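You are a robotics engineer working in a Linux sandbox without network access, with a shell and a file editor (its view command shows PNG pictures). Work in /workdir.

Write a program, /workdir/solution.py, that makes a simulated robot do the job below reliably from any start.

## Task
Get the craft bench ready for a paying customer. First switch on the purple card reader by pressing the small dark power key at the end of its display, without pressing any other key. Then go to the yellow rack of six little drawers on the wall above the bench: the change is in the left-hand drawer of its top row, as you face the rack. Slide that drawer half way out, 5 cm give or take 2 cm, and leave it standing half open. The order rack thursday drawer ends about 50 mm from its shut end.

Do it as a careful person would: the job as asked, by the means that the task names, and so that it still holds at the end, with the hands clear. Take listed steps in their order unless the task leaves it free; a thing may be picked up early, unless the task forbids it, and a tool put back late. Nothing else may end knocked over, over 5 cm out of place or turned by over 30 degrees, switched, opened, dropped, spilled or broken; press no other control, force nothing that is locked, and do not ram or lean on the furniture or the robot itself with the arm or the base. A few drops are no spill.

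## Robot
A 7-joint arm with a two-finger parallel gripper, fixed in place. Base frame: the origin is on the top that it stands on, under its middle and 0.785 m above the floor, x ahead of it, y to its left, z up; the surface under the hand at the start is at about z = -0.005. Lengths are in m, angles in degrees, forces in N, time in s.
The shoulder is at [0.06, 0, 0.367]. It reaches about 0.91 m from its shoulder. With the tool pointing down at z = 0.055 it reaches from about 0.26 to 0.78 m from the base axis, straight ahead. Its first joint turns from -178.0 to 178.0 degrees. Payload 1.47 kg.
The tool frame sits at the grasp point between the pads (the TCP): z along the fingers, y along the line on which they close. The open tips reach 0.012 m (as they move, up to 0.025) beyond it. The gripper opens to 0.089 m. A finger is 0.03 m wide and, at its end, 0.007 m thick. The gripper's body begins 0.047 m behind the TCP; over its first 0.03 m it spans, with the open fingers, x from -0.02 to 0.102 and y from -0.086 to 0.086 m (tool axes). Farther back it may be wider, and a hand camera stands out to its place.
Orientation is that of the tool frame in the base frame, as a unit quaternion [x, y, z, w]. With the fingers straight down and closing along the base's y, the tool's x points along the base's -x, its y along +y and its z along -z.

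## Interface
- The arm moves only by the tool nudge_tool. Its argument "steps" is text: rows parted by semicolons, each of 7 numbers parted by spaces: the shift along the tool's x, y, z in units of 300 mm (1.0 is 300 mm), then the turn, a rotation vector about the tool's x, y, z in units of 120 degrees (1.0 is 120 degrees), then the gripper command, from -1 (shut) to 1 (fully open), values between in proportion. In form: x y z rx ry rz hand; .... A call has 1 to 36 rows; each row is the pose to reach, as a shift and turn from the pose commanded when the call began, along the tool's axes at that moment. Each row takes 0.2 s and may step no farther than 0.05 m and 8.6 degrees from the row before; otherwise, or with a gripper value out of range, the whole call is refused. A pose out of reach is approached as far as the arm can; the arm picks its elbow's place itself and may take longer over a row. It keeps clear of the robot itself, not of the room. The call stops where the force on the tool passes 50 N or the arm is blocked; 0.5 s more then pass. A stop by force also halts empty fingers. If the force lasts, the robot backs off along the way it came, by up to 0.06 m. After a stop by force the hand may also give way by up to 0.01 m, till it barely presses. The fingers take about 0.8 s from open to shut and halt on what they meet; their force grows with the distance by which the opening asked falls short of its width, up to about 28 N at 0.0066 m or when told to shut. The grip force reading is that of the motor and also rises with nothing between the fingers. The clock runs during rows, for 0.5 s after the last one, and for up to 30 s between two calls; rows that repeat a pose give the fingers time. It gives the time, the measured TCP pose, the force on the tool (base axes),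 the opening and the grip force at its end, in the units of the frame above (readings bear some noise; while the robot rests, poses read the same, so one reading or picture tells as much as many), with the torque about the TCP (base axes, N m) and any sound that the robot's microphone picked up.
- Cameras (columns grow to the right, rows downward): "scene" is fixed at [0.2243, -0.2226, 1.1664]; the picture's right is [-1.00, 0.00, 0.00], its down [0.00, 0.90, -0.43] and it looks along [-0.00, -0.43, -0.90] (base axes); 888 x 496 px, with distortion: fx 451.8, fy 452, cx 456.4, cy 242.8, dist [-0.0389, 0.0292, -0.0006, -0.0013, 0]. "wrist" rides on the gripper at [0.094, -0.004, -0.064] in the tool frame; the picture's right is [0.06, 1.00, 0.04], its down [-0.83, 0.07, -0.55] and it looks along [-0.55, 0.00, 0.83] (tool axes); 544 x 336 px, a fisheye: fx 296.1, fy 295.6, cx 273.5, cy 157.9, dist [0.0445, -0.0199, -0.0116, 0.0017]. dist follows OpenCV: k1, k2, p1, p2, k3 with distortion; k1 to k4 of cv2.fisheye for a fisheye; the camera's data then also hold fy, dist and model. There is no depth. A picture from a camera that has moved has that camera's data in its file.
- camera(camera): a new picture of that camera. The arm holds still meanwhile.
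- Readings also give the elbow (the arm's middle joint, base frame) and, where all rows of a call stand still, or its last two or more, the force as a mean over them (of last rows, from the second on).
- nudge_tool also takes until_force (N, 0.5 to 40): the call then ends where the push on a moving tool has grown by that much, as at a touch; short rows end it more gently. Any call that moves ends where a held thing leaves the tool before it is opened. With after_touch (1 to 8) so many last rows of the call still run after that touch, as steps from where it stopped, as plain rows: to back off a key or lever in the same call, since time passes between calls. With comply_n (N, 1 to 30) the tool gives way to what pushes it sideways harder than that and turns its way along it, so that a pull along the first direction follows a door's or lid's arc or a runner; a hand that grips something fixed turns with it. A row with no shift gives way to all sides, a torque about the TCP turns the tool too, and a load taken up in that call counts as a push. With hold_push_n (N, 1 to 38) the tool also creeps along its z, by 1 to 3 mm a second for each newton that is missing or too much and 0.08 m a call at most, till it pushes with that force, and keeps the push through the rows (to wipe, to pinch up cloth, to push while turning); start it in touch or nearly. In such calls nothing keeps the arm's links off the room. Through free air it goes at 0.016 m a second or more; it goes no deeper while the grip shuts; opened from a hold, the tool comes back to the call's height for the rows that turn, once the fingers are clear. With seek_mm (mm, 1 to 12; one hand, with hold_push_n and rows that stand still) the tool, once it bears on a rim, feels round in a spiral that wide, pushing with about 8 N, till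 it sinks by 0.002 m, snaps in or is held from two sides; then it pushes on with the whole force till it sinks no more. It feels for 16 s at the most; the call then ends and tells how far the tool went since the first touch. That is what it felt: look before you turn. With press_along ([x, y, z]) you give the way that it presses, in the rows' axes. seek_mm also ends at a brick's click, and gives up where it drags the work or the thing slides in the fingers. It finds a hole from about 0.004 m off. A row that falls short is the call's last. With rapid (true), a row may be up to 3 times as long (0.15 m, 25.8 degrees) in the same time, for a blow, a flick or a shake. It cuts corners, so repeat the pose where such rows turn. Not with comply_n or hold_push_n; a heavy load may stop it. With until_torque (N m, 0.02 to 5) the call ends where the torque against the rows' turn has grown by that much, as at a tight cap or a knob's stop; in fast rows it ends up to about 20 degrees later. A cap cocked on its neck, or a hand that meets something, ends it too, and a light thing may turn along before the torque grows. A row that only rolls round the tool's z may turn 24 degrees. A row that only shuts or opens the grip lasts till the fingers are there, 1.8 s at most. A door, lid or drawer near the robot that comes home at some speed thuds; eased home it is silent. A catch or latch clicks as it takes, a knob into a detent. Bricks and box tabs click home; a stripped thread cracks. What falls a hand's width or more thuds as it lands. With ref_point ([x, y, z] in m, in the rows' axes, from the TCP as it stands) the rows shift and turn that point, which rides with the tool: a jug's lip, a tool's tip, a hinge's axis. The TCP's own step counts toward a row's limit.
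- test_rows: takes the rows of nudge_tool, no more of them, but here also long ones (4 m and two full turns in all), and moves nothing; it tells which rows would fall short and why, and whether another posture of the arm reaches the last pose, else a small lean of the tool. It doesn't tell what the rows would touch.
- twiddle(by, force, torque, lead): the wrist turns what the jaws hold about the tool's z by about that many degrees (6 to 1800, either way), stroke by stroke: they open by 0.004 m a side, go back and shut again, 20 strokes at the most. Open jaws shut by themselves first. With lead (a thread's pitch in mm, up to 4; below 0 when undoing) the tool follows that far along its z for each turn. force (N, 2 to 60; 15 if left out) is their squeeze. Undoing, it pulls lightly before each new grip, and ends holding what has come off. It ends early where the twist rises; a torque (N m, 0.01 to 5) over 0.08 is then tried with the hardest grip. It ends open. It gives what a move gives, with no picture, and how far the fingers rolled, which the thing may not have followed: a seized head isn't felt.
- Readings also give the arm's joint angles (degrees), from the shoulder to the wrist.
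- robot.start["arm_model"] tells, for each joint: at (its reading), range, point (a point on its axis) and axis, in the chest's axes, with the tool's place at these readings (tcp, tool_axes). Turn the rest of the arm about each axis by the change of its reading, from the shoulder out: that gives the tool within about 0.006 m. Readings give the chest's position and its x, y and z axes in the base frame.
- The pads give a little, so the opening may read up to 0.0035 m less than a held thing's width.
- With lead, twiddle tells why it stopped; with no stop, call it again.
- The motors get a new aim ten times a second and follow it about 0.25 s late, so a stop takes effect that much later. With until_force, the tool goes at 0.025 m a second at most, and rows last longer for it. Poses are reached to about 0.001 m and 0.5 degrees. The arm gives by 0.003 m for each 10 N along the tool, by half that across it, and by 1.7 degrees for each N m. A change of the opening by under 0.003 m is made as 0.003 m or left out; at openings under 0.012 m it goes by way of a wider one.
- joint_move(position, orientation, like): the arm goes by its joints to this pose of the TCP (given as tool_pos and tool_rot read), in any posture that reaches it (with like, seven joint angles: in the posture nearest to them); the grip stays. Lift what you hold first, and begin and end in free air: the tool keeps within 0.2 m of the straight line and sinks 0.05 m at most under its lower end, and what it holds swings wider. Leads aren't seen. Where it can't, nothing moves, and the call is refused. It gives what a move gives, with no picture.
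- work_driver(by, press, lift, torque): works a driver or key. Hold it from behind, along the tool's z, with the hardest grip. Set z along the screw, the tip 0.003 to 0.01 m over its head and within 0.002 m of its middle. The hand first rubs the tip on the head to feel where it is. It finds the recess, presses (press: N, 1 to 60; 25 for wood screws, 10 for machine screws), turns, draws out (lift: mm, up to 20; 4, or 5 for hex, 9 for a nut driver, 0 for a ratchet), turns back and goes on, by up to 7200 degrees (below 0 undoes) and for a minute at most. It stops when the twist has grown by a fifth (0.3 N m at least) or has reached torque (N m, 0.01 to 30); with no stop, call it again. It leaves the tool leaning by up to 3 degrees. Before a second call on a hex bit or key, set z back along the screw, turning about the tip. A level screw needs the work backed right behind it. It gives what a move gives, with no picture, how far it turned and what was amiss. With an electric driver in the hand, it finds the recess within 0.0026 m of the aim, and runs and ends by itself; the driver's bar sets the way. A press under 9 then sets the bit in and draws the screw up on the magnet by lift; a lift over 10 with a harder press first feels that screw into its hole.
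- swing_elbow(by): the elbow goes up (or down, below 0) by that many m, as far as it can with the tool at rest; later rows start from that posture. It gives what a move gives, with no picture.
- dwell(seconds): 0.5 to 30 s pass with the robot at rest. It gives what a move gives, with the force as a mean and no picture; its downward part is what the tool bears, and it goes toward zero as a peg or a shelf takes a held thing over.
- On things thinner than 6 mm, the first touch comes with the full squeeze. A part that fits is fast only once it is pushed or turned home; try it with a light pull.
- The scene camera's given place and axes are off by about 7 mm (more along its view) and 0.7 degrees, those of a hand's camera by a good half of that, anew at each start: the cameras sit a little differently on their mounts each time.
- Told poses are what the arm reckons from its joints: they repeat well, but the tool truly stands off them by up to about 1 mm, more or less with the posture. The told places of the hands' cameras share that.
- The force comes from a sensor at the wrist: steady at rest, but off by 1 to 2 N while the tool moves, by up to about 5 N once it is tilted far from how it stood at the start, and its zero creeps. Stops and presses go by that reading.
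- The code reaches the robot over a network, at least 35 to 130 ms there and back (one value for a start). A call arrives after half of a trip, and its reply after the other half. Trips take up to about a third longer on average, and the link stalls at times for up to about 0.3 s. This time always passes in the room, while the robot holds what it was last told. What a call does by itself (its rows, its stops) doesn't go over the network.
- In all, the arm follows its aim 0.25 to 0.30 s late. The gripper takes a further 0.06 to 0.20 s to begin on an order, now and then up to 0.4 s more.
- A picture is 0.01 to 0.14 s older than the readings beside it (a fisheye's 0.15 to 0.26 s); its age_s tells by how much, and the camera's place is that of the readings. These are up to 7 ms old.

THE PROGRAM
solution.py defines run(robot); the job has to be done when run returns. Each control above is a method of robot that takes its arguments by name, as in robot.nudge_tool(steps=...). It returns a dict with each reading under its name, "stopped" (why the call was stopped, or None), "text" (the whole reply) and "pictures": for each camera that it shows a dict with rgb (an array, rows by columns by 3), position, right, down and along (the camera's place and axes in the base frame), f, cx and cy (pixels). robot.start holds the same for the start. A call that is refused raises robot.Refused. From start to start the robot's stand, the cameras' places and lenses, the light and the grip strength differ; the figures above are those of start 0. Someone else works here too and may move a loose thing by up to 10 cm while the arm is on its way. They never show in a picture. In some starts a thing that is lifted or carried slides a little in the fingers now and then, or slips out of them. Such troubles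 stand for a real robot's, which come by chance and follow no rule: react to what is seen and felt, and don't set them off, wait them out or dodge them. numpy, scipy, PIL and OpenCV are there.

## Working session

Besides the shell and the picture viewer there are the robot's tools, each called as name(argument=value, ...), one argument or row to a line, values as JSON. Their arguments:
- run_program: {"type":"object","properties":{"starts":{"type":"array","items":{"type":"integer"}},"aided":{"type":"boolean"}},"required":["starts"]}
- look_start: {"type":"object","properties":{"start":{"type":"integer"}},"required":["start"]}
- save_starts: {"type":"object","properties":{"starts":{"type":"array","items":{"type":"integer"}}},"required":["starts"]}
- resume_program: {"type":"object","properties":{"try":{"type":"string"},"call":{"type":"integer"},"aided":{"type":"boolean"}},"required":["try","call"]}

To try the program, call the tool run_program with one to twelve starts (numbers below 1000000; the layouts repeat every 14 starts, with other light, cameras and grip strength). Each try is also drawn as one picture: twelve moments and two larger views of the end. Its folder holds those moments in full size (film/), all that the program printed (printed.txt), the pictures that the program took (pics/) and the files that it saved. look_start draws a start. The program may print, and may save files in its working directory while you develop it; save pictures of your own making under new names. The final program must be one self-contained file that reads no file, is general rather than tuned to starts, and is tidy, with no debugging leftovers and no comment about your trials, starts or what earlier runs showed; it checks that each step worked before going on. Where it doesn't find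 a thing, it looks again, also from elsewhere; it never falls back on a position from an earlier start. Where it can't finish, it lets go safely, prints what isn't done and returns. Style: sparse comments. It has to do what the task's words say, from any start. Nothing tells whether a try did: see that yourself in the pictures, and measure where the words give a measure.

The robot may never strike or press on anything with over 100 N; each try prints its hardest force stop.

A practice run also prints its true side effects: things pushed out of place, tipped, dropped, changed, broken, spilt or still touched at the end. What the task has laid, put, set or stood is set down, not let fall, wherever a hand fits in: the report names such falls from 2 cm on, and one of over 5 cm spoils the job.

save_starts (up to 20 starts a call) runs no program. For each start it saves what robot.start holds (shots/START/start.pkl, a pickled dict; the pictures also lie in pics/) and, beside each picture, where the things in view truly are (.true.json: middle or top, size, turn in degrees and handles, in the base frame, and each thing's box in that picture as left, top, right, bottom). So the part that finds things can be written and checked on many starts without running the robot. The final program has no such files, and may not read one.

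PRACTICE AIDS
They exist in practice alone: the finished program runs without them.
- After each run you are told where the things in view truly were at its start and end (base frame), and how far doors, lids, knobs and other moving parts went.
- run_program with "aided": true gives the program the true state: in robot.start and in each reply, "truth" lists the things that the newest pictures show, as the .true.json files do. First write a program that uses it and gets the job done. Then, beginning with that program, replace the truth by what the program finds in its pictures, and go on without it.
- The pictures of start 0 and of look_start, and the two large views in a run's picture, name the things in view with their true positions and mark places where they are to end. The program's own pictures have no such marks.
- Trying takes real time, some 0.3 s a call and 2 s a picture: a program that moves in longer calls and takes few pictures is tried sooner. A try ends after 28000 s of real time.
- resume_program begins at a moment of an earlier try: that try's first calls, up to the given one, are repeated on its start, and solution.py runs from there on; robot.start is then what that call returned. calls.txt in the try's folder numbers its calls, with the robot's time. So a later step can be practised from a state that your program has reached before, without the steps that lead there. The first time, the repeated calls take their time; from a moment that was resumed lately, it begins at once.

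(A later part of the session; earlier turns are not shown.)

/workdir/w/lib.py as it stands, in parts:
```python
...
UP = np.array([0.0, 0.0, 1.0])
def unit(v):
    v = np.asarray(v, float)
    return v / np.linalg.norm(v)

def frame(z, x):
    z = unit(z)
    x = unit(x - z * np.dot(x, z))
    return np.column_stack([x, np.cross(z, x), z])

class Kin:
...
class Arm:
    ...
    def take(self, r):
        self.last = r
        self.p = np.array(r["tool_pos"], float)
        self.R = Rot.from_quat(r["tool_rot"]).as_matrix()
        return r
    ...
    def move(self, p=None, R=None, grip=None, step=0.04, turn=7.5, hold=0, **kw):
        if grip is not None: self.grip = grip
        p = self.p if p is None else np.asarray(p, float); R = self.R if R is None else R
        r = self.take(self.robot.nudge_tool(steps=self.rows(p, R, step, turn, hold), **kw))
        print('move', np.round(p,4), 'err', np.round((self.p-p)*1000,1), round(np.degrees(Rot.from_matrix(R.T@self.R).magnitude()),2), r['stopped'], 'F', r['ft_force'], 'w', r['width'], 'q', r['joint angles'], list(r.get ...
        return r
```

```bash
cd /workdir; ls runs/002_start4 runs/002_start4/pics; grep -v "^\[{" runs/002_start4/printed.txt | cut -c1-250 | head -70; cat > w/sheet.py <<'E'
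import sys,glob,cv2,numpy as np
d=sys.argv[1]; fs=sorted(glob.glob(d+'/pics/*wrist.png'))
if len(sys.argv)>2: fs=[fs[int(i)] for i in sys.argv[2].split(',')]
ims=[]
for f in fs:
    im=cv2.imread(f); cv2.putText(im,f.split('/')[-1][:3],(5,20),0,0.7,(0,0,255),2); ims.append(im)
while len(ims)%3: ims.append(ims[0]*0)
cv2.imwrite('w/sheet.png',np.vstack([np.hstack(ims[i:i+3]) for i in range(0,len(ims),3)]))
E
python3 w/sheet.py runs/002_start4
```

```text
runs/002_start4:
calls.txt
film
film.png
pics
printed.txt
shots.pkl
solution.py

runs/002_start4/pics:
000_scene.json
000_scene.png
000_wrist.json
000_wrist.png
002_wrist.json
002_wrist.png
004_wrist.json
004_wrist.png
007_wrist.json
007_wrist.png
009_wrist.json
009_wrist.png
012_wrist.json
012_wrist.png
014_wrist.json
014_wrist.png
018_wrist.json
018_wrist.png
020_wrist.json
020_wrist.png
022_wrist.json
022_wrist.png
024_wrist.json
024_wrist.png
027_wrist.json
027_wrist.png
<class 'list'>
jm [-51.2  19.4  -0.9 110.6   0.4  49.9  -0.3] 0.00013503131335660797 t: 2.9
tool_pos: [0.3888, -0.4217, 0.2174]
tool_rot: [0.898, -0.44, 0.0, -0.001]
ft_force: [0.0, 0.0, -0.1]
ft_torque: [0.0, 0.0, -0.01]
width: 0.0888
grip_force: 0.1
joint angles: [-51.6, 19.5, -0.5, 110.6, 0.4, 50.1, -0.2]
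elbow: [0.151, -0.116, 0.626]
chest position: [0.0, -0.0001, 0.367]
chest axes: [[1.0, 0.0, 0.0], [0.0, 1.0, 0.0], [0.0, 0.0, 1.0]]
a ['stopped', 'text', 'taken', 'truth', 'pictures'] taken
move [ 0.389 -0.422  0.118] err [-0.2 -0.1  0.6] 0.1 None F [0.1, 0.1, -0.1] w 0.0888 q [-51.2, 30.2, -1.0, 113.1, 1.0, 36.8, -0.6] [] t 4.4
b ['stopped', 'text', 'taken', 'truth', 'pictures'] taken
move [ 0.389 -0.422  0.098] err [ 0.2 -0.7  0.1] 0.31 None F [0.5, -0.7, -0.1] w 0.0888 q [-52.8, 32.1, 1.1, 137.5, 1.6, -22.5, -1.9] [] t 6.3
c ['stopped', 'text', 'taken', 'truth', 'pictures'] taken
move [ 0.389 -0.422  0.118] err [0.  0.2 0.2] 0.29 None F [0.1, -0.3, 0.1] w 0.0888 q [-87.5, 37.4, 37.9, 111.7, -33.8, 42.2, -67.4] [] t 9.8
d ['stopped', 'text', 'taken', 'truth', 'pictures'] taken
move [ 0.389  -0.4218  0.1182] err [-0.1  0.  -0.1] 0.11 None F [0.0, 0.0, 0.1] w 0.0 q [-87.4, 37.4, 37.8, 111.7, -33.8, 42.1, -67.4] [] t 12.8
e ['stopped', 'text', 'taken', 'truth', 'pictures'] taken
move [ 0.389 -0.422  0.063] err [-0.4  0.6 -0.6] 0.19 None F [0.0, 0.0, 0.1] w 0.0 q [-83.3, 43.9, 32.3, 110.5, -38.4, 36.6, -64.4] [] t 14.1
f ['stopped', 'text', 'taken', 'truth', 'pictures'] taken
move [ 0.389 -0.422  0.268] err [0.9 0.  0.8] 0.16 None F [0.0, -0.6, 0.2] w 0.0 q [-94.4, 21.9, 47.8, 106.8, -18.8, 59.3, -76.9] [] t 16.0
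jm [-64.3  18.3  -5.5 133.7 -28.4 -65.6  14.5] 0.00019085036867146673 t: 19.1
tool_pos: [0.3815, -0.5043, 0.4373]
tool_rot: [0.657, -0.262, 0.657, 0.262]
ft_force: [1.0, -0.6, 0.4]
ft_torque: [-0.04, 0.08, -0.02]
width: 0.0
grip_force: 22.9
joint angles: [-133.2, 73.0, 95.2, 139.3, 6.9, -49.8, -77.5]
elbow: [-0.0931, -0.2391, 0.4571]
chest position: [0.0, -0.0001, 0.367]
chest axes: [[1.0, 0.0, 0.0], [0.0, 1.0, 0.0], [0.0, 0.0, 1.0]]
g ['stopped', 'text', 'taken', 'truth', 'pictures'] taken
move [ 0.3816 -0.5046  0.487 ] err [-0.  -0.5 -0.4] 0.21 None F [1.5, -0.8, 0.0] w 0.0 q [-135.1, 66.4, 101.7, 136.8, 15.4, -46.5, -77.0] [] t 20.4
h ['stopped', 'text', 'taken', 'truth', 'pictures'] taken
move [ 0.4394 -0.56    0.437 ] err [ 0.2  0.5 -0.3] 0.0 None F [1.1, -0.6, -0.3] w 0.0 q [-119.2, 73.5, 90.6, 121.9, 6.4, -46.0, -78.7] [] t 22.1
i ['stopped', 'text', 'taken', 'truth', 'pictures'] taken
move [ 0.4755 -0.5946  0.437 ] err [-0.2 -1.1  0.2] 0.09 None F [1.2, -0.8, 0.1] w 0.0571 q [-110.7, 73.6, 87.5, 109.6, 5.9, -41.8, -78.4] [] t 23.4
j ['stopped', 'text', 'taken', 'truth', 'pictures'] taken
move [ 0.4935 -0.6119  0.437 ] err [-0.3  1.   0. ] 0.09 None F [1.3, -0.7, -0.1] w 0.0571 q [-106.4, 73.7, 86.1, 103.5, 5.9, -39.8, -78.3] [] t 24.6
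k ['stopped', 'text', 'taken', 'truth', 'pictures'] taken
```

View /workdir/w/sheet.png

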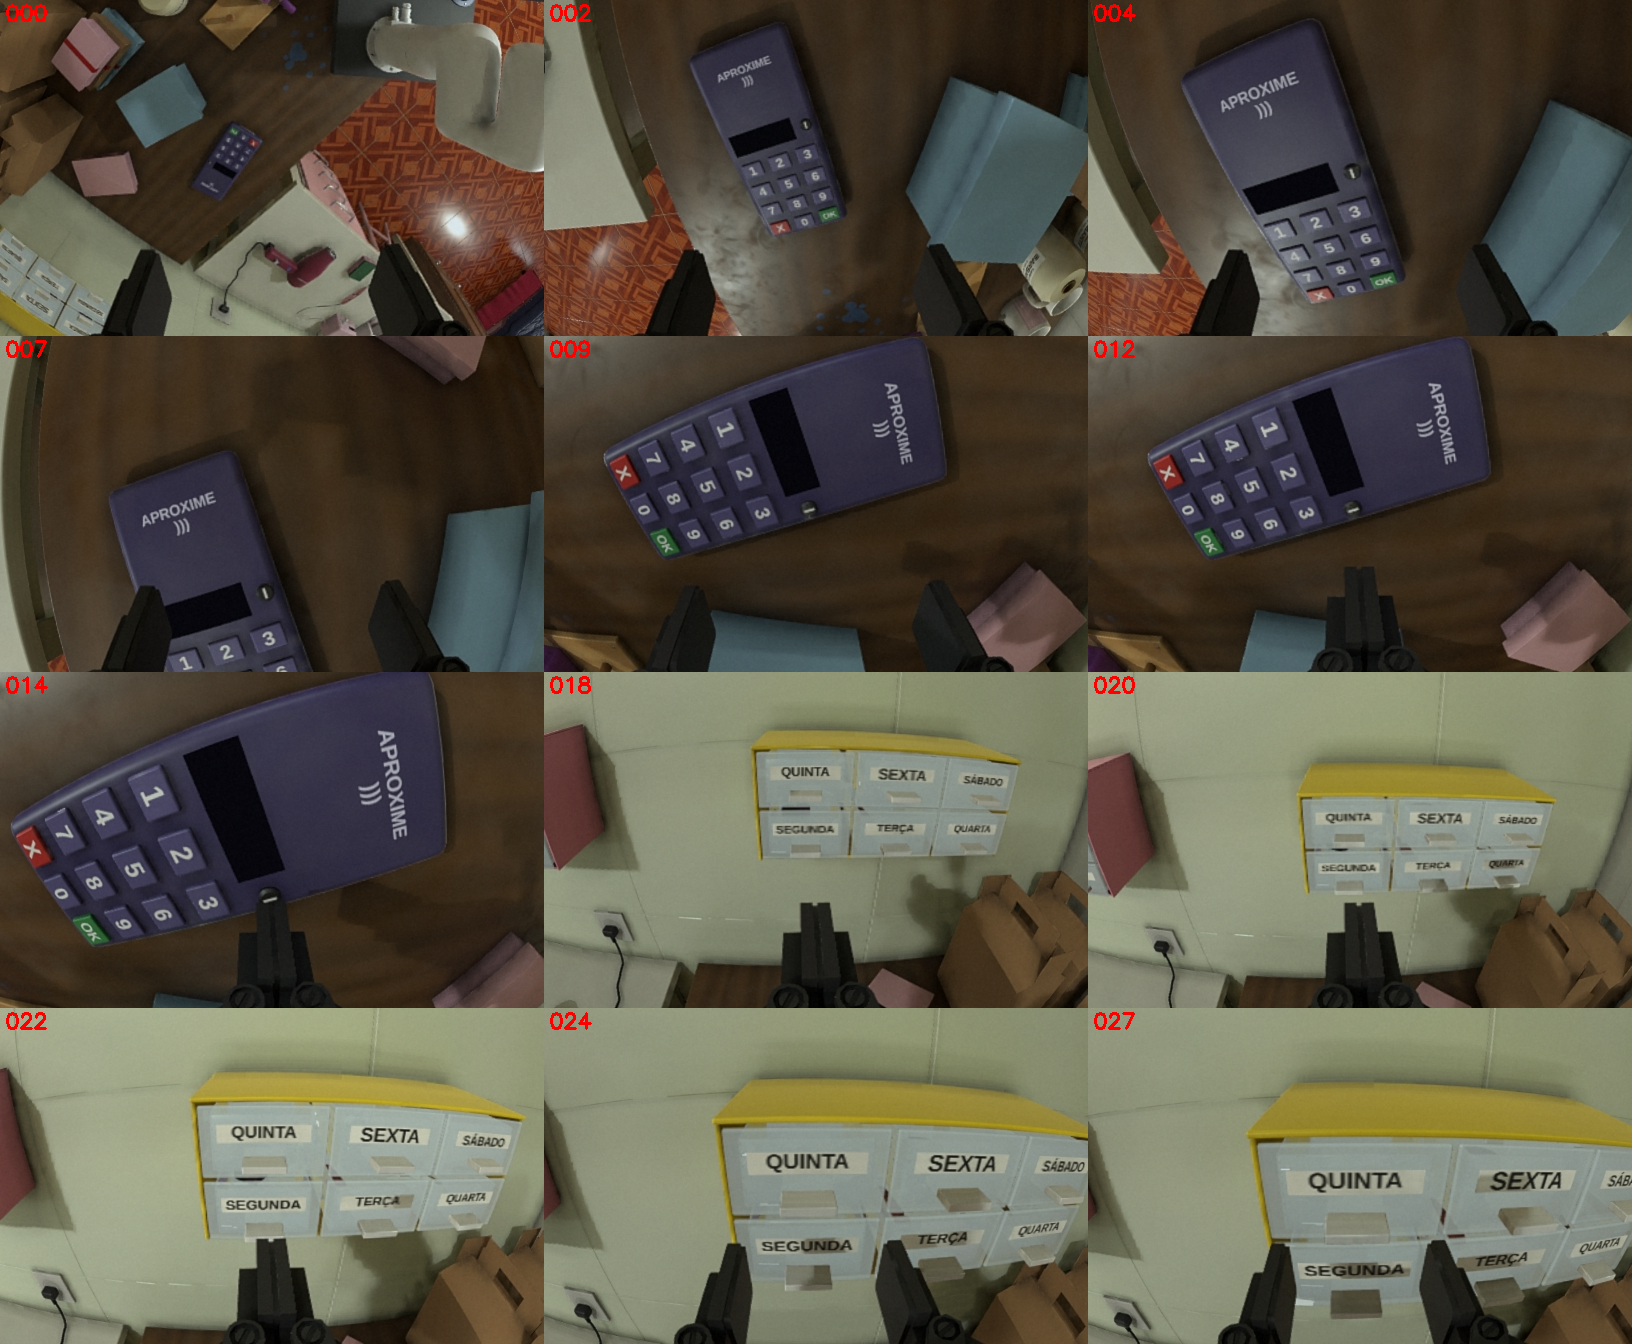

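```bash
cd /workdir; cat w/lib.py > solution.py; cat >> solution.py <<'E'

import pickle
def run(robot):
    arm = Arm(robot); kin = Kin(robot.start)
    things = robot.start['truth']
    key = np.array([t for t in things if 'power' in t['name']][0]['handles'][0])
    dr = [t for t in things if 'thursday' in t['name']][0]
    h = np.array(dr['handles'][0]); n = unit(dr['axis'])
    shots = []
    def shot(tag):
        r = robot.camera(camera='wrist')
        shots.append((tag, r['pictures']['wrist'], arm.p.copy(), arm.R.copy(), r['truth']))
        pickle.dump(shots, open('shots.pkl', 'wb'))
        print(tag, [(t['name'], t['now']) for t in r['truth'] if 'power' in t['name'] or 'thursday' in t['name']])
        return r['truth']
    rad = unit(np.r_[key[:2] - [0.06, 0], 0])
    R = frame(-UP, rad)
    arm.move(key + UP * 0.2, R, hold=1); shot('a')
    arm.move(key + UP * 0.10, hold=1); tr = shot('b')
    K = {t['name'].split()[2]: np.array(t['handles'][0]) for t in tr if 'card reader' in t['name'] and 'handles' in t}
    print([t for t in tr if 'card reader' in t['name'] and 'handles' not in t], {k: v.tolist() for k, v in K.items()})
    left = unit((K['one'] - K['three']) * [1, 1, 0])
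    arm.move(key + UP * 0.10, frame(-UP, left), grip=-1, hold=1); shot('d')
    arm.move(key + UP * 0.032, hold=1); shot('f')
    for dz in np.arange(0.027, 0.015, -0.001):
        r = arm.move(key + UP * dz, hold=1)
        print([l for l in r['text'].split('\n') if 'sound' in l or 'heard' in l], [(t['name'], t['now']) for t in r['truth'] if 'power' in t['name']], list(r.keys()))
        if abs(r['ft_force'][2]) > 0.7: shot('p')
        if abs(r['ft_force'][2]) > 8: break
    arm.move(key + UP * 0.10, hold=1); shot('g')
    arm.move(key + UP * 0.25)
    R = frame(-n, UP)
    arm.move(h + n * 0.20, R, grip=0.2, hold=1); shot('g')
    arm.take(robot.swing_elbow(by=0.2)); print(arm.last['text'])
    arm.move(h + n * 0.045, R, hold=1); shot('k')
    arm.move(h + n * 0.014, R, step=0.004, hold=1, until_force=5); shot('k')
    r = arm.move(grip=-1, hold=4, comply_n=3); shot('l'); print(r['text'])
    p0 = arm.p.copy()
    for d in (0.005, 0.01, 0.03, 0.05):
        arm.move(p0 + n * d, step=0.003, hold=1); shot('m')
    arm.move(grip=0.2, hold=3); shot('n')
    arm.move(p0 + n * 0.15, hold=1); shot('o')
    arm.move(p0 + n * 0.15 + np.cross(UP, n) * 0.1, hold=1); shot('o')
E
```

```text
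(no output)
```

run_program(
  starts=[4],
  aided=true,
)

```text
start 4: the program ran to its end; ended at 46 s after 45 calls; force stops 0; side effects: none; picture: runs/003_start4/film.png
truly, at the start (base frame, m): card reader power key middle [0.389, -0.422, 0.015], slid to -0.0 (shut 0.0, open 0.002); order rack thursday drawer middle [0.574, -0.689, 0.442], slid to 0.0 (shut 0.0, open 0.101)
truly, at the end (base frame, m): card reader power key middle [0.389, -0.422, 0.015], slid to -0.0 (shut 0.0, open 0.002); order rack thursday drawer middle [0.538, -0.654, 0.442], slid to 0.05 (shut 0.0, open 0.101); coin middle [0.54, -0.631, 0.431], turned -44.0 degrees; coin middle [0.537, -0.678, 0.431], turned -44.0 degrees; order rack friday drawer middle [0.505, -0.761, 0.442], slid to 0.0 (shut 0.0, open 0.101); order rack tuesday drawer middle [0.505, -0.761, 0.38], slid to 0.0 (shut 0.0, open 0.101); order rack saturday drawer middle [0.436, -0.833, 0.442], slid to 0.0 (shut 0.0, open 0.101); tassel middle [0.529, -0.759, 0.376], turned -122.0 degrees; order rack monday drawer middle [0.574, -0.689, 0.38], slid to 0.0 (shut 0.0, open 0.101); order rack wednesday drawer middle [0.436, -0.833, 0.38], slid to 0.0 (shut 0.0, open 0.101); gift box lid middle [0.211, -0.517, 0.097], turned 116.0 degrees; wrapped gift box middle [0.071, -0.673, 0.118], turned -50.0 degrees; gift box middle [0.211, -0.517, 0.048], turned 116.0 degrees; gift box lid middle [0.422, -0.743, 0.027], turned 95.0 degrees; kraft carry box middle [0.285, -0.896, 0.136], turned 136.0 degrees
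truly, parts that move: card reader power key slides from 0 (shut) to 2 (open) mm: -0 at the start, -0 to 2 on the way, -0 at the end; order rack thursday drawer slides from 0 (shut) to 101 (open) mm: 0 at the start, 0 to 50 on the way, 50 at the end; card reader three key slides from 0 (shut) to 2 (open) mm: -0 at the start, -0 to -0 on the way, -0 at the end; card reader two key slides from 0 (shut) to 2 (open) mm: -0 at the start, -0 to -0 on the way, -0 at the end; card reader six key slides from 0 (shut) to 2 (open) mm: -0 at the start, -0 to -0 on the way, -0 at the end; card reader five key slides from 0 (shut) to 2 (open) mm: -0 at the start, -0 to -0 on the way, -0 at the end; card reader one key slides from 0 (shut) to 2 (open) mm: -0 at the start, -0 to -0 on the way, -0 at the end; card reader nine key slides from 0 (shut) to 2 (open) mm: -0 at the start, -0 to -0 on the way, -0 at the end
rack thursday drawer', 0.0)]
move [ 0.5159 -0.6333  0.437 ] err [0.6 0.  0.4] 0.26 None F [1.3, -0.8, -0.3] w 0.0532 q [-66.0, 30.9, 12.8, 85.8, 155.2, 26.8, -164.3] [] t 31.2
k [('card reader power key', -0.0), ('order rack thursday drawer', 0.0)]
move [ 0.5165 -0.6333  0.4374] err [ 0.1  0.2 -0.2] 0.2 None F [1.8, -0.7, -0.1] w 0.0319 q [-66.0, 30.9, 12.8, 85.9, 155.1, 26.9, -164.3] [] t 33.4
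l [('card reader power key', -0.0), ('order rack thursday drawer', 0.0)]
t: 33.4
tool_pos: [0.5166, -0.6331, 0.4372]
tool_rot: [0.657, -0.264, 0.655, 0.264]
ft_force: [1.8, -0.7, -0.1]
mean force: [1.39, -0.62, -0.15]
ft_torque: [-0.21, -0.05, -0.25]
width: 0.0319
grip_force: 27.8
joint angles: [-66.0, 30.9, 12.8, 85.9, 155.1, 26.9, -164.3]
elbow: [0.1499, -0.1729, 0.5921]
joints allow a turn about the tool's z of: [360.0, -100.0]
chest position: [0.0, -0.0001, 0.367]
chest axes: [[1.0, 0.0, 0.0], [0.0, 1.0, 0.0], [0.0, 0.0, 1.0]]
move [ 0.513  -0.6296  0.4372] err [ 0.7 -0.7  0.2] 0.16 None F [3.1, -2.6, -0.1] w 0.0319 q [-66.1, 30.1, 12.7, 87.2, 155.5, 27.5, -164.5] [] t 34.7
m [('card reader power key', -0.0), ('order rack thursday drawer', 0.004)]
move [ 0.5094 -0.6262  0.4372] err [ 0.  -0.1 -0.1] 0.0 None F [3.1, -1.9, -0.1] w 0.0319 q [-66.4, 28.8, 12.6, 89.1, 155.5, 28.2, -164.4] [] t 36.0
m [('card reader power key', -0.0), ('order rack thursday drawer', 0.0101)]
move [ 0.4949 -0.6123  0.4372] err [-0.5  0.3  0. ] 0.16 None F [3.6, -1.9, 0.1] w 0.0319 q [-67.3, 24.9, 12.4, 95.1, 155.7, 30.4, -164.2] [] t 38.4
m [('card reader power key', -0.0), ('order rack thursday drawer', 0.0303)]
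move [ 0.4805 -0.5985  0.4372] err [-0.3 -0.2  0. ] 0.16 None F [3.5, -2.2, 0.1] w 0.0319 q [-67.9, 21.1, 12.0, 100.6, 155.8, 32.5, -163.7] [] t 40.7
m [('card reader power key', -0.0), ('order rack thursday drawer', 0.0499)]
move [ 0.4802 -0.5987  0.4372] err [0.  0.1 0. ] 0.0 None F [1.5, -0.8, 0.0] w 0.0532 q [-67.9, 21.1, 12.0, 100.6, 155.8, 32.5, -163.8] [] t 42.6
n [('card reader power key', -0.0), ('order rack thursday drawer', 0.05)]
move [ 0.4083 -0.5293  0.4372] err [-0.5  0.4 -0.3] 0.0 None F [1.1, -0.9, 0.0] w 0.0532 q [-70.7, 3.3, 10.0, 124.4, 153.6, 40.4, -160.0] [] t 44.1
o [('card reader power key', -0.0), ('order rack thursday drawer', 0.05)]
move [ 0.3391 -0.6015  0.4372] err [-0.5 -0.1  0.5] 0.2 None F [1.4, -0.5, -0.1] w 0.0532 q [-75.9, 9.8, 3.9, 117.1, 138.1, 44.7, -148.5] [] t 45.7
o [('card reader power key', -0.0), ('order rack thursday drawer', 0.05)]
```

```bash
cd /workdir; cat runs/003_start4/printed.txt | grep -v "^\[\] " | cut -c1-700 | head -52; python3 w/sheet.py runs/003_start4 4,6,7,8,9,-12,-11,-9,-8,-3,-2,-1
```

```text
move [ 0.389 -0.422  0.218] err [ 0.  -0.1 -0.4] 0.28 None F [0.1, 0.0, 0.0] w 0.0888 q [-61.4, 19.7, 10.1, 110.7, -4.2, 49.9, 2.8] [] t 4.4
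a [('card reader power key', -0.0), ('order rack thursday drawer', 0.0)]
move [ 0.389 -0.422  0.118] err [-0.8  0.1 -0.1] 0.16 None F [0.0, -0.4, 0.2] w 0.0888 q [-59.6, 30.4, 7.7, 113.3, -6.2, 36.6, 4.1] [] t 5.9
b [('card reader power key', -0.0), ('order rack thursday drawer', 0.0)]
[{'name': 'card reader', 'centre': [0.399, -0.383, 0.004], 'size': [0.1, 0.23, 0.022], 'yaw': -124.0, 'tilt': 0, 'foot_top_z': [-0.007, 0.015]}] {'power': [0.389, -0.422, 0.018], 'three': [0.369, -0.399, 0.018], 'two': [0.385, -0.374, 0.018], 'six': [0.346, -0.384, 0.018], 'five': [0.363, -0.359, 0.018], 'one': [0.402, -0.349, 0.018], 'nine': [0.324, -0.369, 0.018], 'four': [0.379, -0.334, 0.018], 'eight': [0.34, -0.344, 0.018], 'seven': [0.357, -0.319, 0.018], 'ok': [0.301, -0.354, 0.018], 'zero': [0.318, -0.329, 0.018], 'cancel': [0.335, -0.304, 0.018]}
move [ 0.389 -0.422  0.118] err [-0.3  0.  -0. ] 0.28 None F [-0.1, 0.1, 0.1] w 0.0 q [-80.0, 34.4, 29.6, 112.3, -26.3, 39.8, -90.6] [] t 9.8
d [('card reader power key', -0.0), ('order rack thursday drawer', 0.0)]
move [ 0.389 -0.422  0.05 ] err [0.7 0.2 0.1] 0.0 None F [0.1, -0.2, 0.0] w 0.0 q [-75.7, 43.1, 23.9, 110.4, -31.2, 32.9, -87.2] [] t 11.2
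f [('card reader power key', -0.0), ('order rack thursday drawer', 0.0)]
move [ 0.389 -0.422  0.045] err [ 0.  -0.7  0.1] 0.11 None F [0.1, 0.0, 0.1] w 0.0 q [-75.5, 43.7, 23.5, 110.2, -31.6, 32.3, -87.0] [] t 12.3
move [ 0.389 -0.422  0.044] err [-0.6  0.4  0.2] 0.11 None F [0.2, -0.2, 0.0] w 0.0 q [-75.4, 43.7, 23.4, 110.5, -31.7, 32.1, -86.9] [] t 13.3
move [ 0.389 -0.422  0.043] err [ 0.7 -0.2  0.4] 0.11 None F [-0.1, -0.3, 0.7] w 0.0 q [-75.2, 44.0, 23.3, 110.1, -31.7, 32.2, -86.9] [] t 14.4
move [ 0.389 -0.422  0.042] err [ 0.5 -0.3  0.5] 0.11 None F [1.2, -0.3, 2.6] w 0.0 q [-75.3, 44.0, 23.3, 110.3, -31.8, 31.9, -86.9] [] t 15.4
p [('card reader power key', 0.0007), ('order rack thursday drawer', 0.0)]
move [ 0.389 -0.422  0.041] err [0.1 0.1 0.7] 0.0 None F [1.3, -0.4, 3.8] w 0.0 q [-75.3, 44.1, 23.2, 110.3, -31.9, 31.7, -86.8] [] t 16.5
['heard: click'] [('card reader power key', 0.0017)] ['stopped', 'text', 't', 'tool_pos', 'tool_rot', 'ft_force', 'ft_torque', 'width', 'grip_force', 'joint angles', 'elbow', "joints allow a turn about the tool's z of", 'chest position', 'chest axes', 'heard', 'truth', 'pictures']
p [('card reader power key', 0.0017), ('order rack thursday drawer', 0.0)]
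move [ 0.389 -0.422  0.04 ] err [0.1 0.1 1.4] 0.0 None F [1.0, 0.4, 5.2] w 0.0 q [-75.2, 44.2, 23.2, 110.2, -31.9, 31.7, -86.8] [] t 17.6
p [('card reader power key', 0.002), ('order rack thursday drawer', 0.0)]
move [ 0.389 -0.422  0.039] err [0.2 0.1 2.3] 0.0 None F [-0.8, 2.1, 10.0] w 0.0 q [-75.2, 44.2, 23.1, 110.2, -31.9, 31.7, -86.8] [] t 18.8
p [('card reader power key', 0.002), ('order rack thursday drawer', 0.0)]
move [ 0.389 -0.422  0.118] err [-1.4  0.5 -5.7] 0.23 None F [0.3, 0.0, 0.0] w 0.0 q [-79.1, 34.6, 28.3, 112.6, -26.0, 38.8, -90.8] [] t 20.3
g [('card reader power key', -0.0), ('order rack thursday drawer', 0.0)]
move [ 0.389 -0.422  0.268] err [ 0.4 -0.3  0.1] 0.16 None F [-0.3, 0.1, -0.6] w 0.0 q [-85.9, 19.2, 37.8, 106.9, -14.2, 58.3, -98.5] [] t 21.8
move [ 0.3816 -0.5046  0.437 ] err [ 0.4 -0.8  0. ] 0.34 None F [1.2, -0.8, -0.1] w 0.0532 q [-104.8, -3.7, 41.8, 131.7, 150.9, 43.4, -155.5] [] t 26.0
g [('card reader power key', -0.0), ('order rack thursday drawer', 0.0)]
t: 27.1
tool_pos: [0.382, -0.5054, 0.4368]
tool_rot: [0.658, -0.262, 0.656, 0.262]
ft_force: [1.3, -0.9, 0.0]
ft_torque: [-0.08, 0.04, -0.04]
width: 0.0532
grip_force: 0.1
joint angles: [-104.9, -3.7, 41.8, 131.7, 150.8, 43.4, -155.5]
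elbow: [0.0891, -0.0292, 0.662]
out of reach, approached as far as the arm can: row 1
chest position: [0.0, -0.0001, 0.367]
chest axes: [[1.0, 0.0, 0.0], [0.0, 1.0, 0.0], [0.0, 0.0, 1.0]]
move [ 0.4935 -0.6119  0.437 ] err [-1.1 -0.6 -0.3] 0.41 None F [1.5, -0.7, 0.0] w 0.0532 q [-82.0, 27.4, 29.8, 94.4, 156.8, 28.0, -172.3] [] t 28.7
k [('card reader power key', -0.0), ('order rack thursday drawer', 0.0)]
move [ 0.5159 -0.6333  0.437 ] err [0.6 0.  0.4] 0.26 None F [1.3, -0.8, -0.3] w 0.0532 q [-66.0, 30.9, 12.8, 85.8, 155.2, 26.8, -164.3] [] t 31.2
k [('card reader power key', -0.0), ('order rack thursday drawer', 0.0)]
move [ 0.5165 -0.6333  0.4374] err [ 0.1  0.2 -0.2] 0.2 None F [1.8, -0.7, -0.1] w 0.0319 q [-66.0, 30.9, 12.8, 85.9, 155.1, 26.9, -164.3] [] t 33.4
l [('card reader power key', -0.0), ('order rack thursday drawer', 0.0)]
t: 33.4
tool_pos: [0.5166, -0.6331, 0.4372]
tool_rot: [0.657, -0.264, 0.655, 0.264]
ft_force: [1.8, -0.7, -0.1]
mean force: [1.39, -0.62, -0.15]
ft_torque: [-0.21, -0.05, -0.25]
width: 0.0319
grip_force: 27.8
```

View /workdir/w/sheet.png

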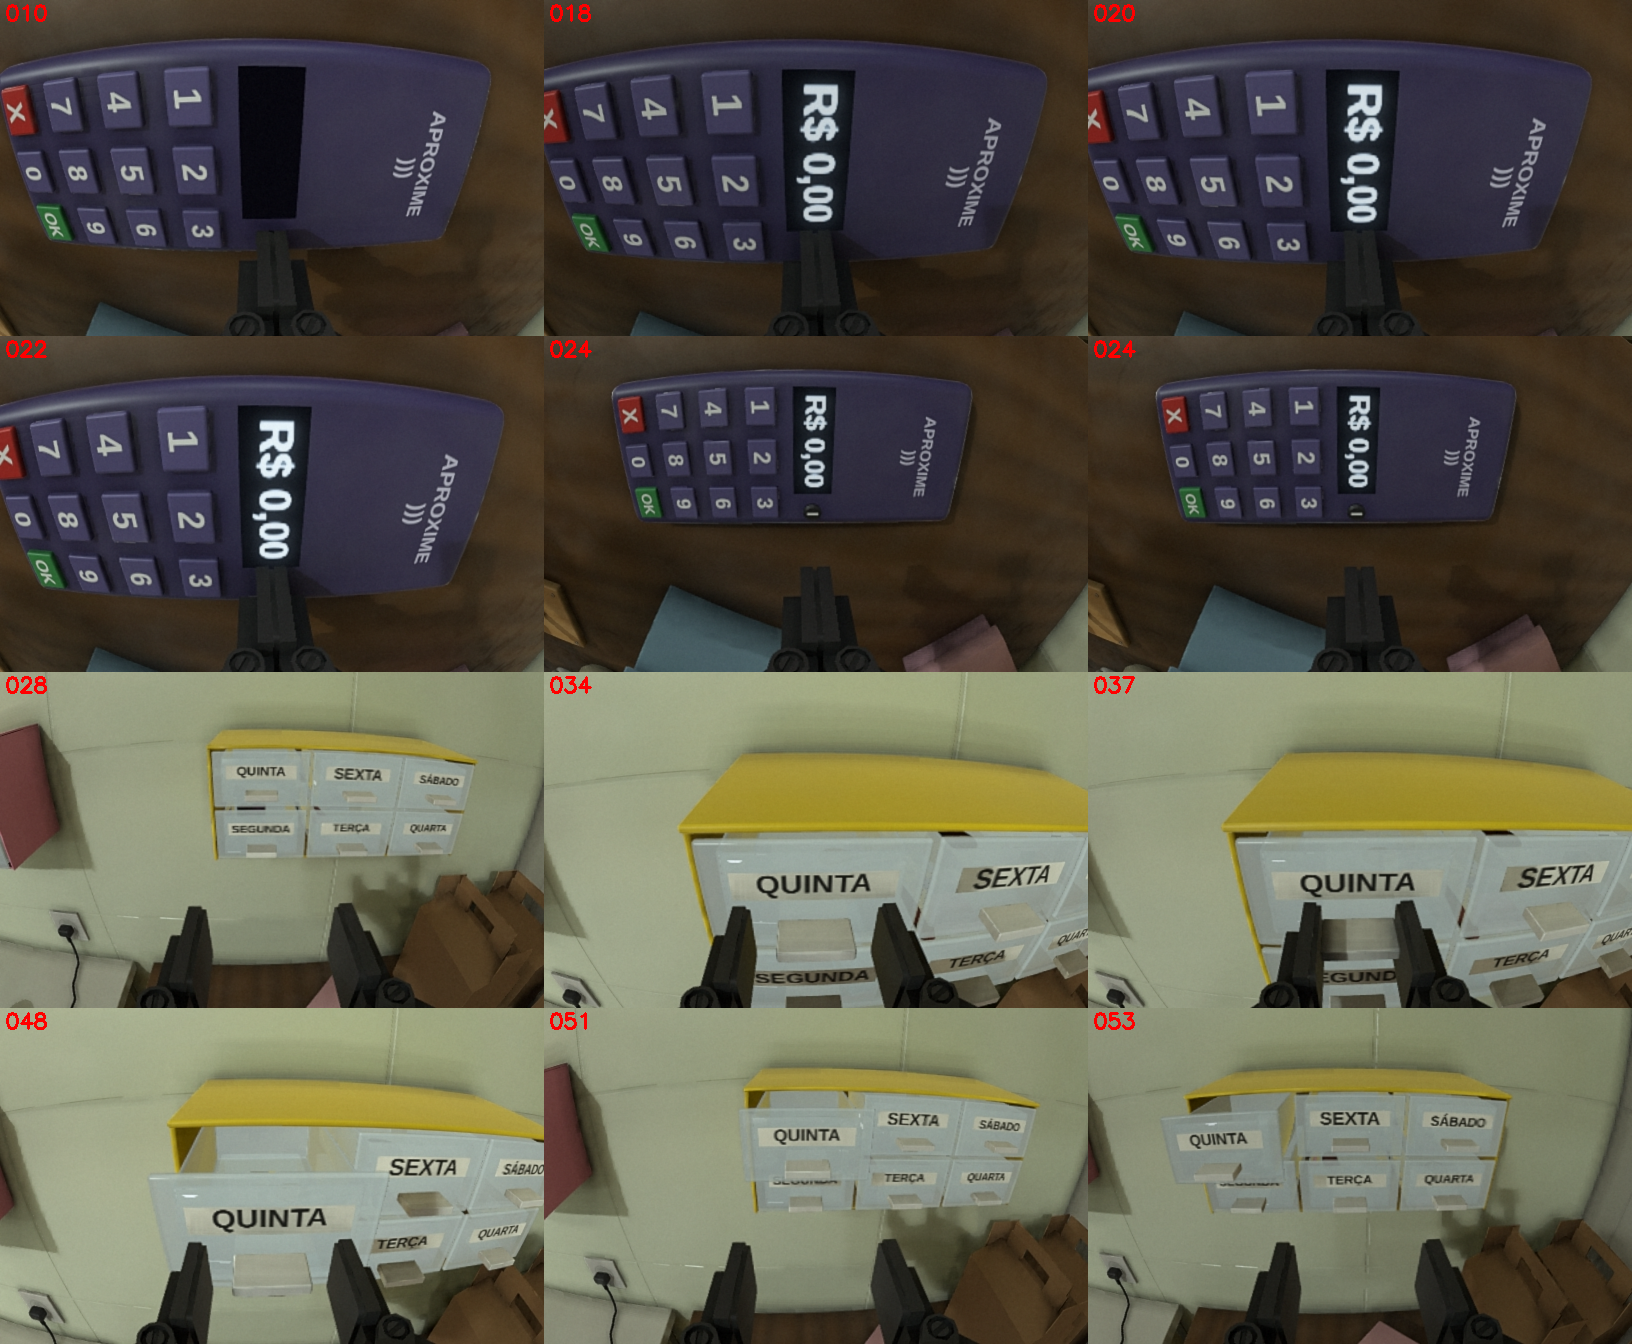

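save_starts(
  starts=[20,21,22,23,24,25,26,27,28,29,30,31,32,33,34,35,36,37,38,39],
)

```text
shots/20: start.pkl, pics/000_scene.true.json, pics/000_wrist.true.json
shots/21: start.pkl, pics/000_scene.true.json, pics/000_wrist.true.json
shots/22: start.pkl, pics/000_scene.true.json, pics/000_wrist.true.json
shots/23: start.pkl, pics/000_scene.true.json, pics/000_wrist.true.json
shots/24: start.pkl, pics/000_scene.true.json, pics/000_wrist.true.json
shots/25: start.pkl, pics/000_scene.true.json, pics/000_wrist.true.json
shots/26: start.pkl, pics/000_scene.true.json, pics/000_wrist.true.json
shots/27: start.pkl, pics/000_scene.true.json, pics/000_wrist.true.json
shots/28: start.pkl, pics/000_scene.true.json, pics/000_wrist.true.json
shots/29: start.pkl, pics/000_scene.true.json, pics/000_wrist.true.json
shots/30: start.pkl, pics/000_scene.true.json, pics/000_wrist.true.json
shots/31: start.pkl, pics/000_scene.true.json, pics/000_wrist.true.json
shots/32: start.pkl, pics/000_scene.true.json, pics/000_wrist.true.json
shots/33: start.pkl, pics/000_scene.true.json, pics/000_wrist.true.json
shots/34: start.pkl, pics/000_scene.true.json, pics/000_wrist.true.json
shots/35: start.pkl, pics/000_scene.true.json, pics/000_wrist.true.json
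shots/36: start.pkl, pics/000_scene.true.json, pics/000_wrist.true.json
shots/37: start.pkl, pics/000_scene.true.json, pics/000_wrist.true.json
shots/38: start.pkl, pics/000_scene.true.json, pics/000_wrist.true.json
shots/39: start.pkl, pics/000_scene.true.json, pics/000_wrist.true.json
```

save_starts(
  starts=[40,41,42,43,44,45,46,47,48,49,50,51,52,53,54,55,56,57,58,59],
)

```text
shots/40: start.pkl, pics/000_scene.true.json, pics/000_wrist.true.json
shots/41: start.pkl, pics/000_scene.true.json, pics/000_wrist.true.json
shots/42: start.pkl, pics/000_scene.true.json, pics/000_wrist.true.json
shots/43: start.pkl, pics/000_scene.true.json, pics/000_wrist.true.json
shots/44: start.pkl, pics/000_scene.true.json, pics/000_wrist.true.json
shots/45: start.pkl, pics/000_scene.true.json, pics/000_wrist.true.json
shots/46: start.pkl, pics/000_scene.true.json, pics/000_wrist.true.json
shots/47: start.pkl, pics/000_scene.true.json, pics/000_wrist.true.json
shots/48: start.pkl, pics/000_scene.true.json, pics/000_wrist.true.json
shots/49: start.pkl, pics/000_scene.true.json, pics/000_wrist.true.json
shots/50: start.pkl, pics/000_scene.true.json, pics/000_wrist.true.json
shots/51: start.pkl, pics/000_scene.true.json, pics/000_wrist.true.json
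shots/52: start.pkl, pics/000_scene.true.json, pics/000_wrist.true.json
shots/53: start.pkl, pics/000_scene.true.json, pics/000_wrist.true.json
shots/54: start.pkl, pics/000_scene.true.json, pics/000_wrist.true.json
shots/55: start.pkl, pics/000_scene.true.json, pics/000_wrist.true.json
shots/56: start.pkl, pics/000_scene.true.json, pics/000_wrist.true.json
shots/57: start.pkl, pics/000_scene.true.json, pics/000_wrist.true.json
shots/58: start.pkl, pics/000_scene.true.json, pics/000_wrist.true.json
shots/59: start.pkl, pics/000_scene.true.json, pics/000_wrist.true.json
```

```bash
cd /workdir; cat > w/vis.py <<'E'
import cv2
import numpy as np
from scipy.optimize import least_squares
from scipy.spatial.transform import Rotation

UP = np.array([0.0, 0.0, 1.0])

def unit(v):
    return np.asarray(v, float) / np.linalg.norm(v)

class View:
    def __init__(self, picture, mount=None):
        self.rgb = np.asarray(picture["rgb"], np.float32)
        self.focal = np.array([picture["f"], picture.get("fy", picture["f"])])
        self.centre = np.array([picture["cx"], picture["cy"]])
        self.fisheye = picture.get("model") == "fisheye"
        self.dist = np.asarray(picture.get("dist", np.zeros(5)), float)
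        self.told_place = np.asarray(picture["position"], float)
        self.told_axes = Rotation.from_matrix(np.column_stack([picture[k] for k in ("right", "down", "along")])).as_matrix()
        self.remount(np.zeros(6) if mount is None else mount)

    def remount(self, mount):
        self.place = self.told_place + self.told_axes @ mount[:3]
        self.axes = self.told_axes @ Rotation.from_rotvec(mount[3:]).as_matrix()

    def project(self, points):
        x, y, z = np.moveaxis((points - self.place) @ self.axes, -1, 0)
        ahead = z > 0.35 * np.hypot(x, y)
        z = np.where(ahead, z, 1.0)
        x, y = x / z, y / z
        r2 = x * x + y * y
        if self.fisheye:
            r = np.sqrt(r2) + 1e-12
            angle = np.arctan(r)
            gain = angle / r * np.polyval([*self.dist[3::-1], 1.0], angle ** 2)
            u, v = x * gain, y * gain
        else:
            k1, k2, p1, p2, k3 = self.dist
            gain = np.polyval([k3, k2, k1, 1.0], r2)
            u = x * gain + 2 * p1 * x * y + p2 * (r2 + 2 * x * x)
            v = y * gain + 2 * p2 * x * y + p1 * (r2 + 2 * y * y)
        return np.where(ahead[..., None], np.stack([u, v], -1) * self.focal + self.centre, -1e4)

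    def rectify(self, middle, right, up, size, res):
        cols, rows = (int(round(s / res)) for s in size)
        a = (np.arange(cols) - (cols - 1) / 2) * res
        b = ((rows - 1) / 2 - np.arange(rows)) * res
        pixels = self.project(middle + a[None, :, None] * right + b[:, None, None] * up).astype(np.float32)
        return cv2.remap(self.rgb, pixels, None, cv2.INTER_LINEAR, borderMode=cv2.BORDER_REPLICATE)
E
cat > w/t1.py <<'E'
import sys; sys.path.insert(0,'w')
from vis import *
import pickle,json
S=pickle.load(open('runs/003_start4/shots.pkl','rb'))
print([s[0] for s in S])
a=np.radians(-123.6); r=np.array([np.cos(a),np.sin(a),0]);u=np.cross(UP,r)
ims=[View(S[i][1]).rectify(np.array([.399,-.383,.018]),r,u,(0.14,0.26),0.0005) for i in (0,1,2,8)]
A=np.hstack(ims)
n=unit([-.722,.692,0]);r=np.cross(UP,n)
c=np.array([0.457,-0.715,0.437])-n*0.01-UP*0.025
B=np.hstack([View(S[i][1]).rectify(c,r,UP,(0.36,0.18),0.0005) for i in (9,-1)])
A=np.pad(A,((0,0),(0,B.shape[1]-A.shape[1]),(0,0)))
cv2.imwrite('w/t.png',np.vstack([A,B])[:,:,::-1])
for s in range(60):
    T=json.load(open(f'shots/{s}/pics/000_scene.true.json'))['things']
    o=[(t['name'],t['now']) for t in T if 'drawer' in t['name'] and t['now']!=0]
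    o+=[(t['name'],t['size'],t['centre'],t['yaw']) for t in T if t['name']=='card reader']
    if s%14 in(2,4): o+=[t['handles'] for t in T if 'power' in t['name'] or 'thurs' in t['name']]
    if o: print(s,o)
E
python3 w/t1.py
```

```text
['a', 'b', 'd', 'f', 'p', 'p', 'p', 'p', 'g', 'g', 'k', 'k', 'l', 'm', 'm', 'm', 'm', 'n', 'o', 'o']
2 [[[0.361, -0.489, 0.022]], [[0.507, -0.716, 0.441]]]
4 [[[0.389, -0.422, 0.018]], [[0.526, -0.643, 0.437]]]
16 [[[0.361, -0.489, 0.022]], [[0.507, -0.716, 0.441]]]
18 [[[0.526, -0.643, 0.437]]]
30 [[[0.361, -0.489, 0.022]], [[0.507, -0.716, 0.441]]]
32 [[[0.389, -0.422, 0.018]], [[0.526, -0.643, 0.437]]]
44 [[[0.361, -0.489, 0.022]], [[0.507, -0.716, 0.441]]]
46 [[[0.526, -0.643, 0.437]]]
58 [[[0.507, -0.716, 0.441]]][ WARN:0@1.371] global loadsave.cpp:1063 imwrite_ Unsupported depth image for selected encoder is fallbacked to CV_8U.
```

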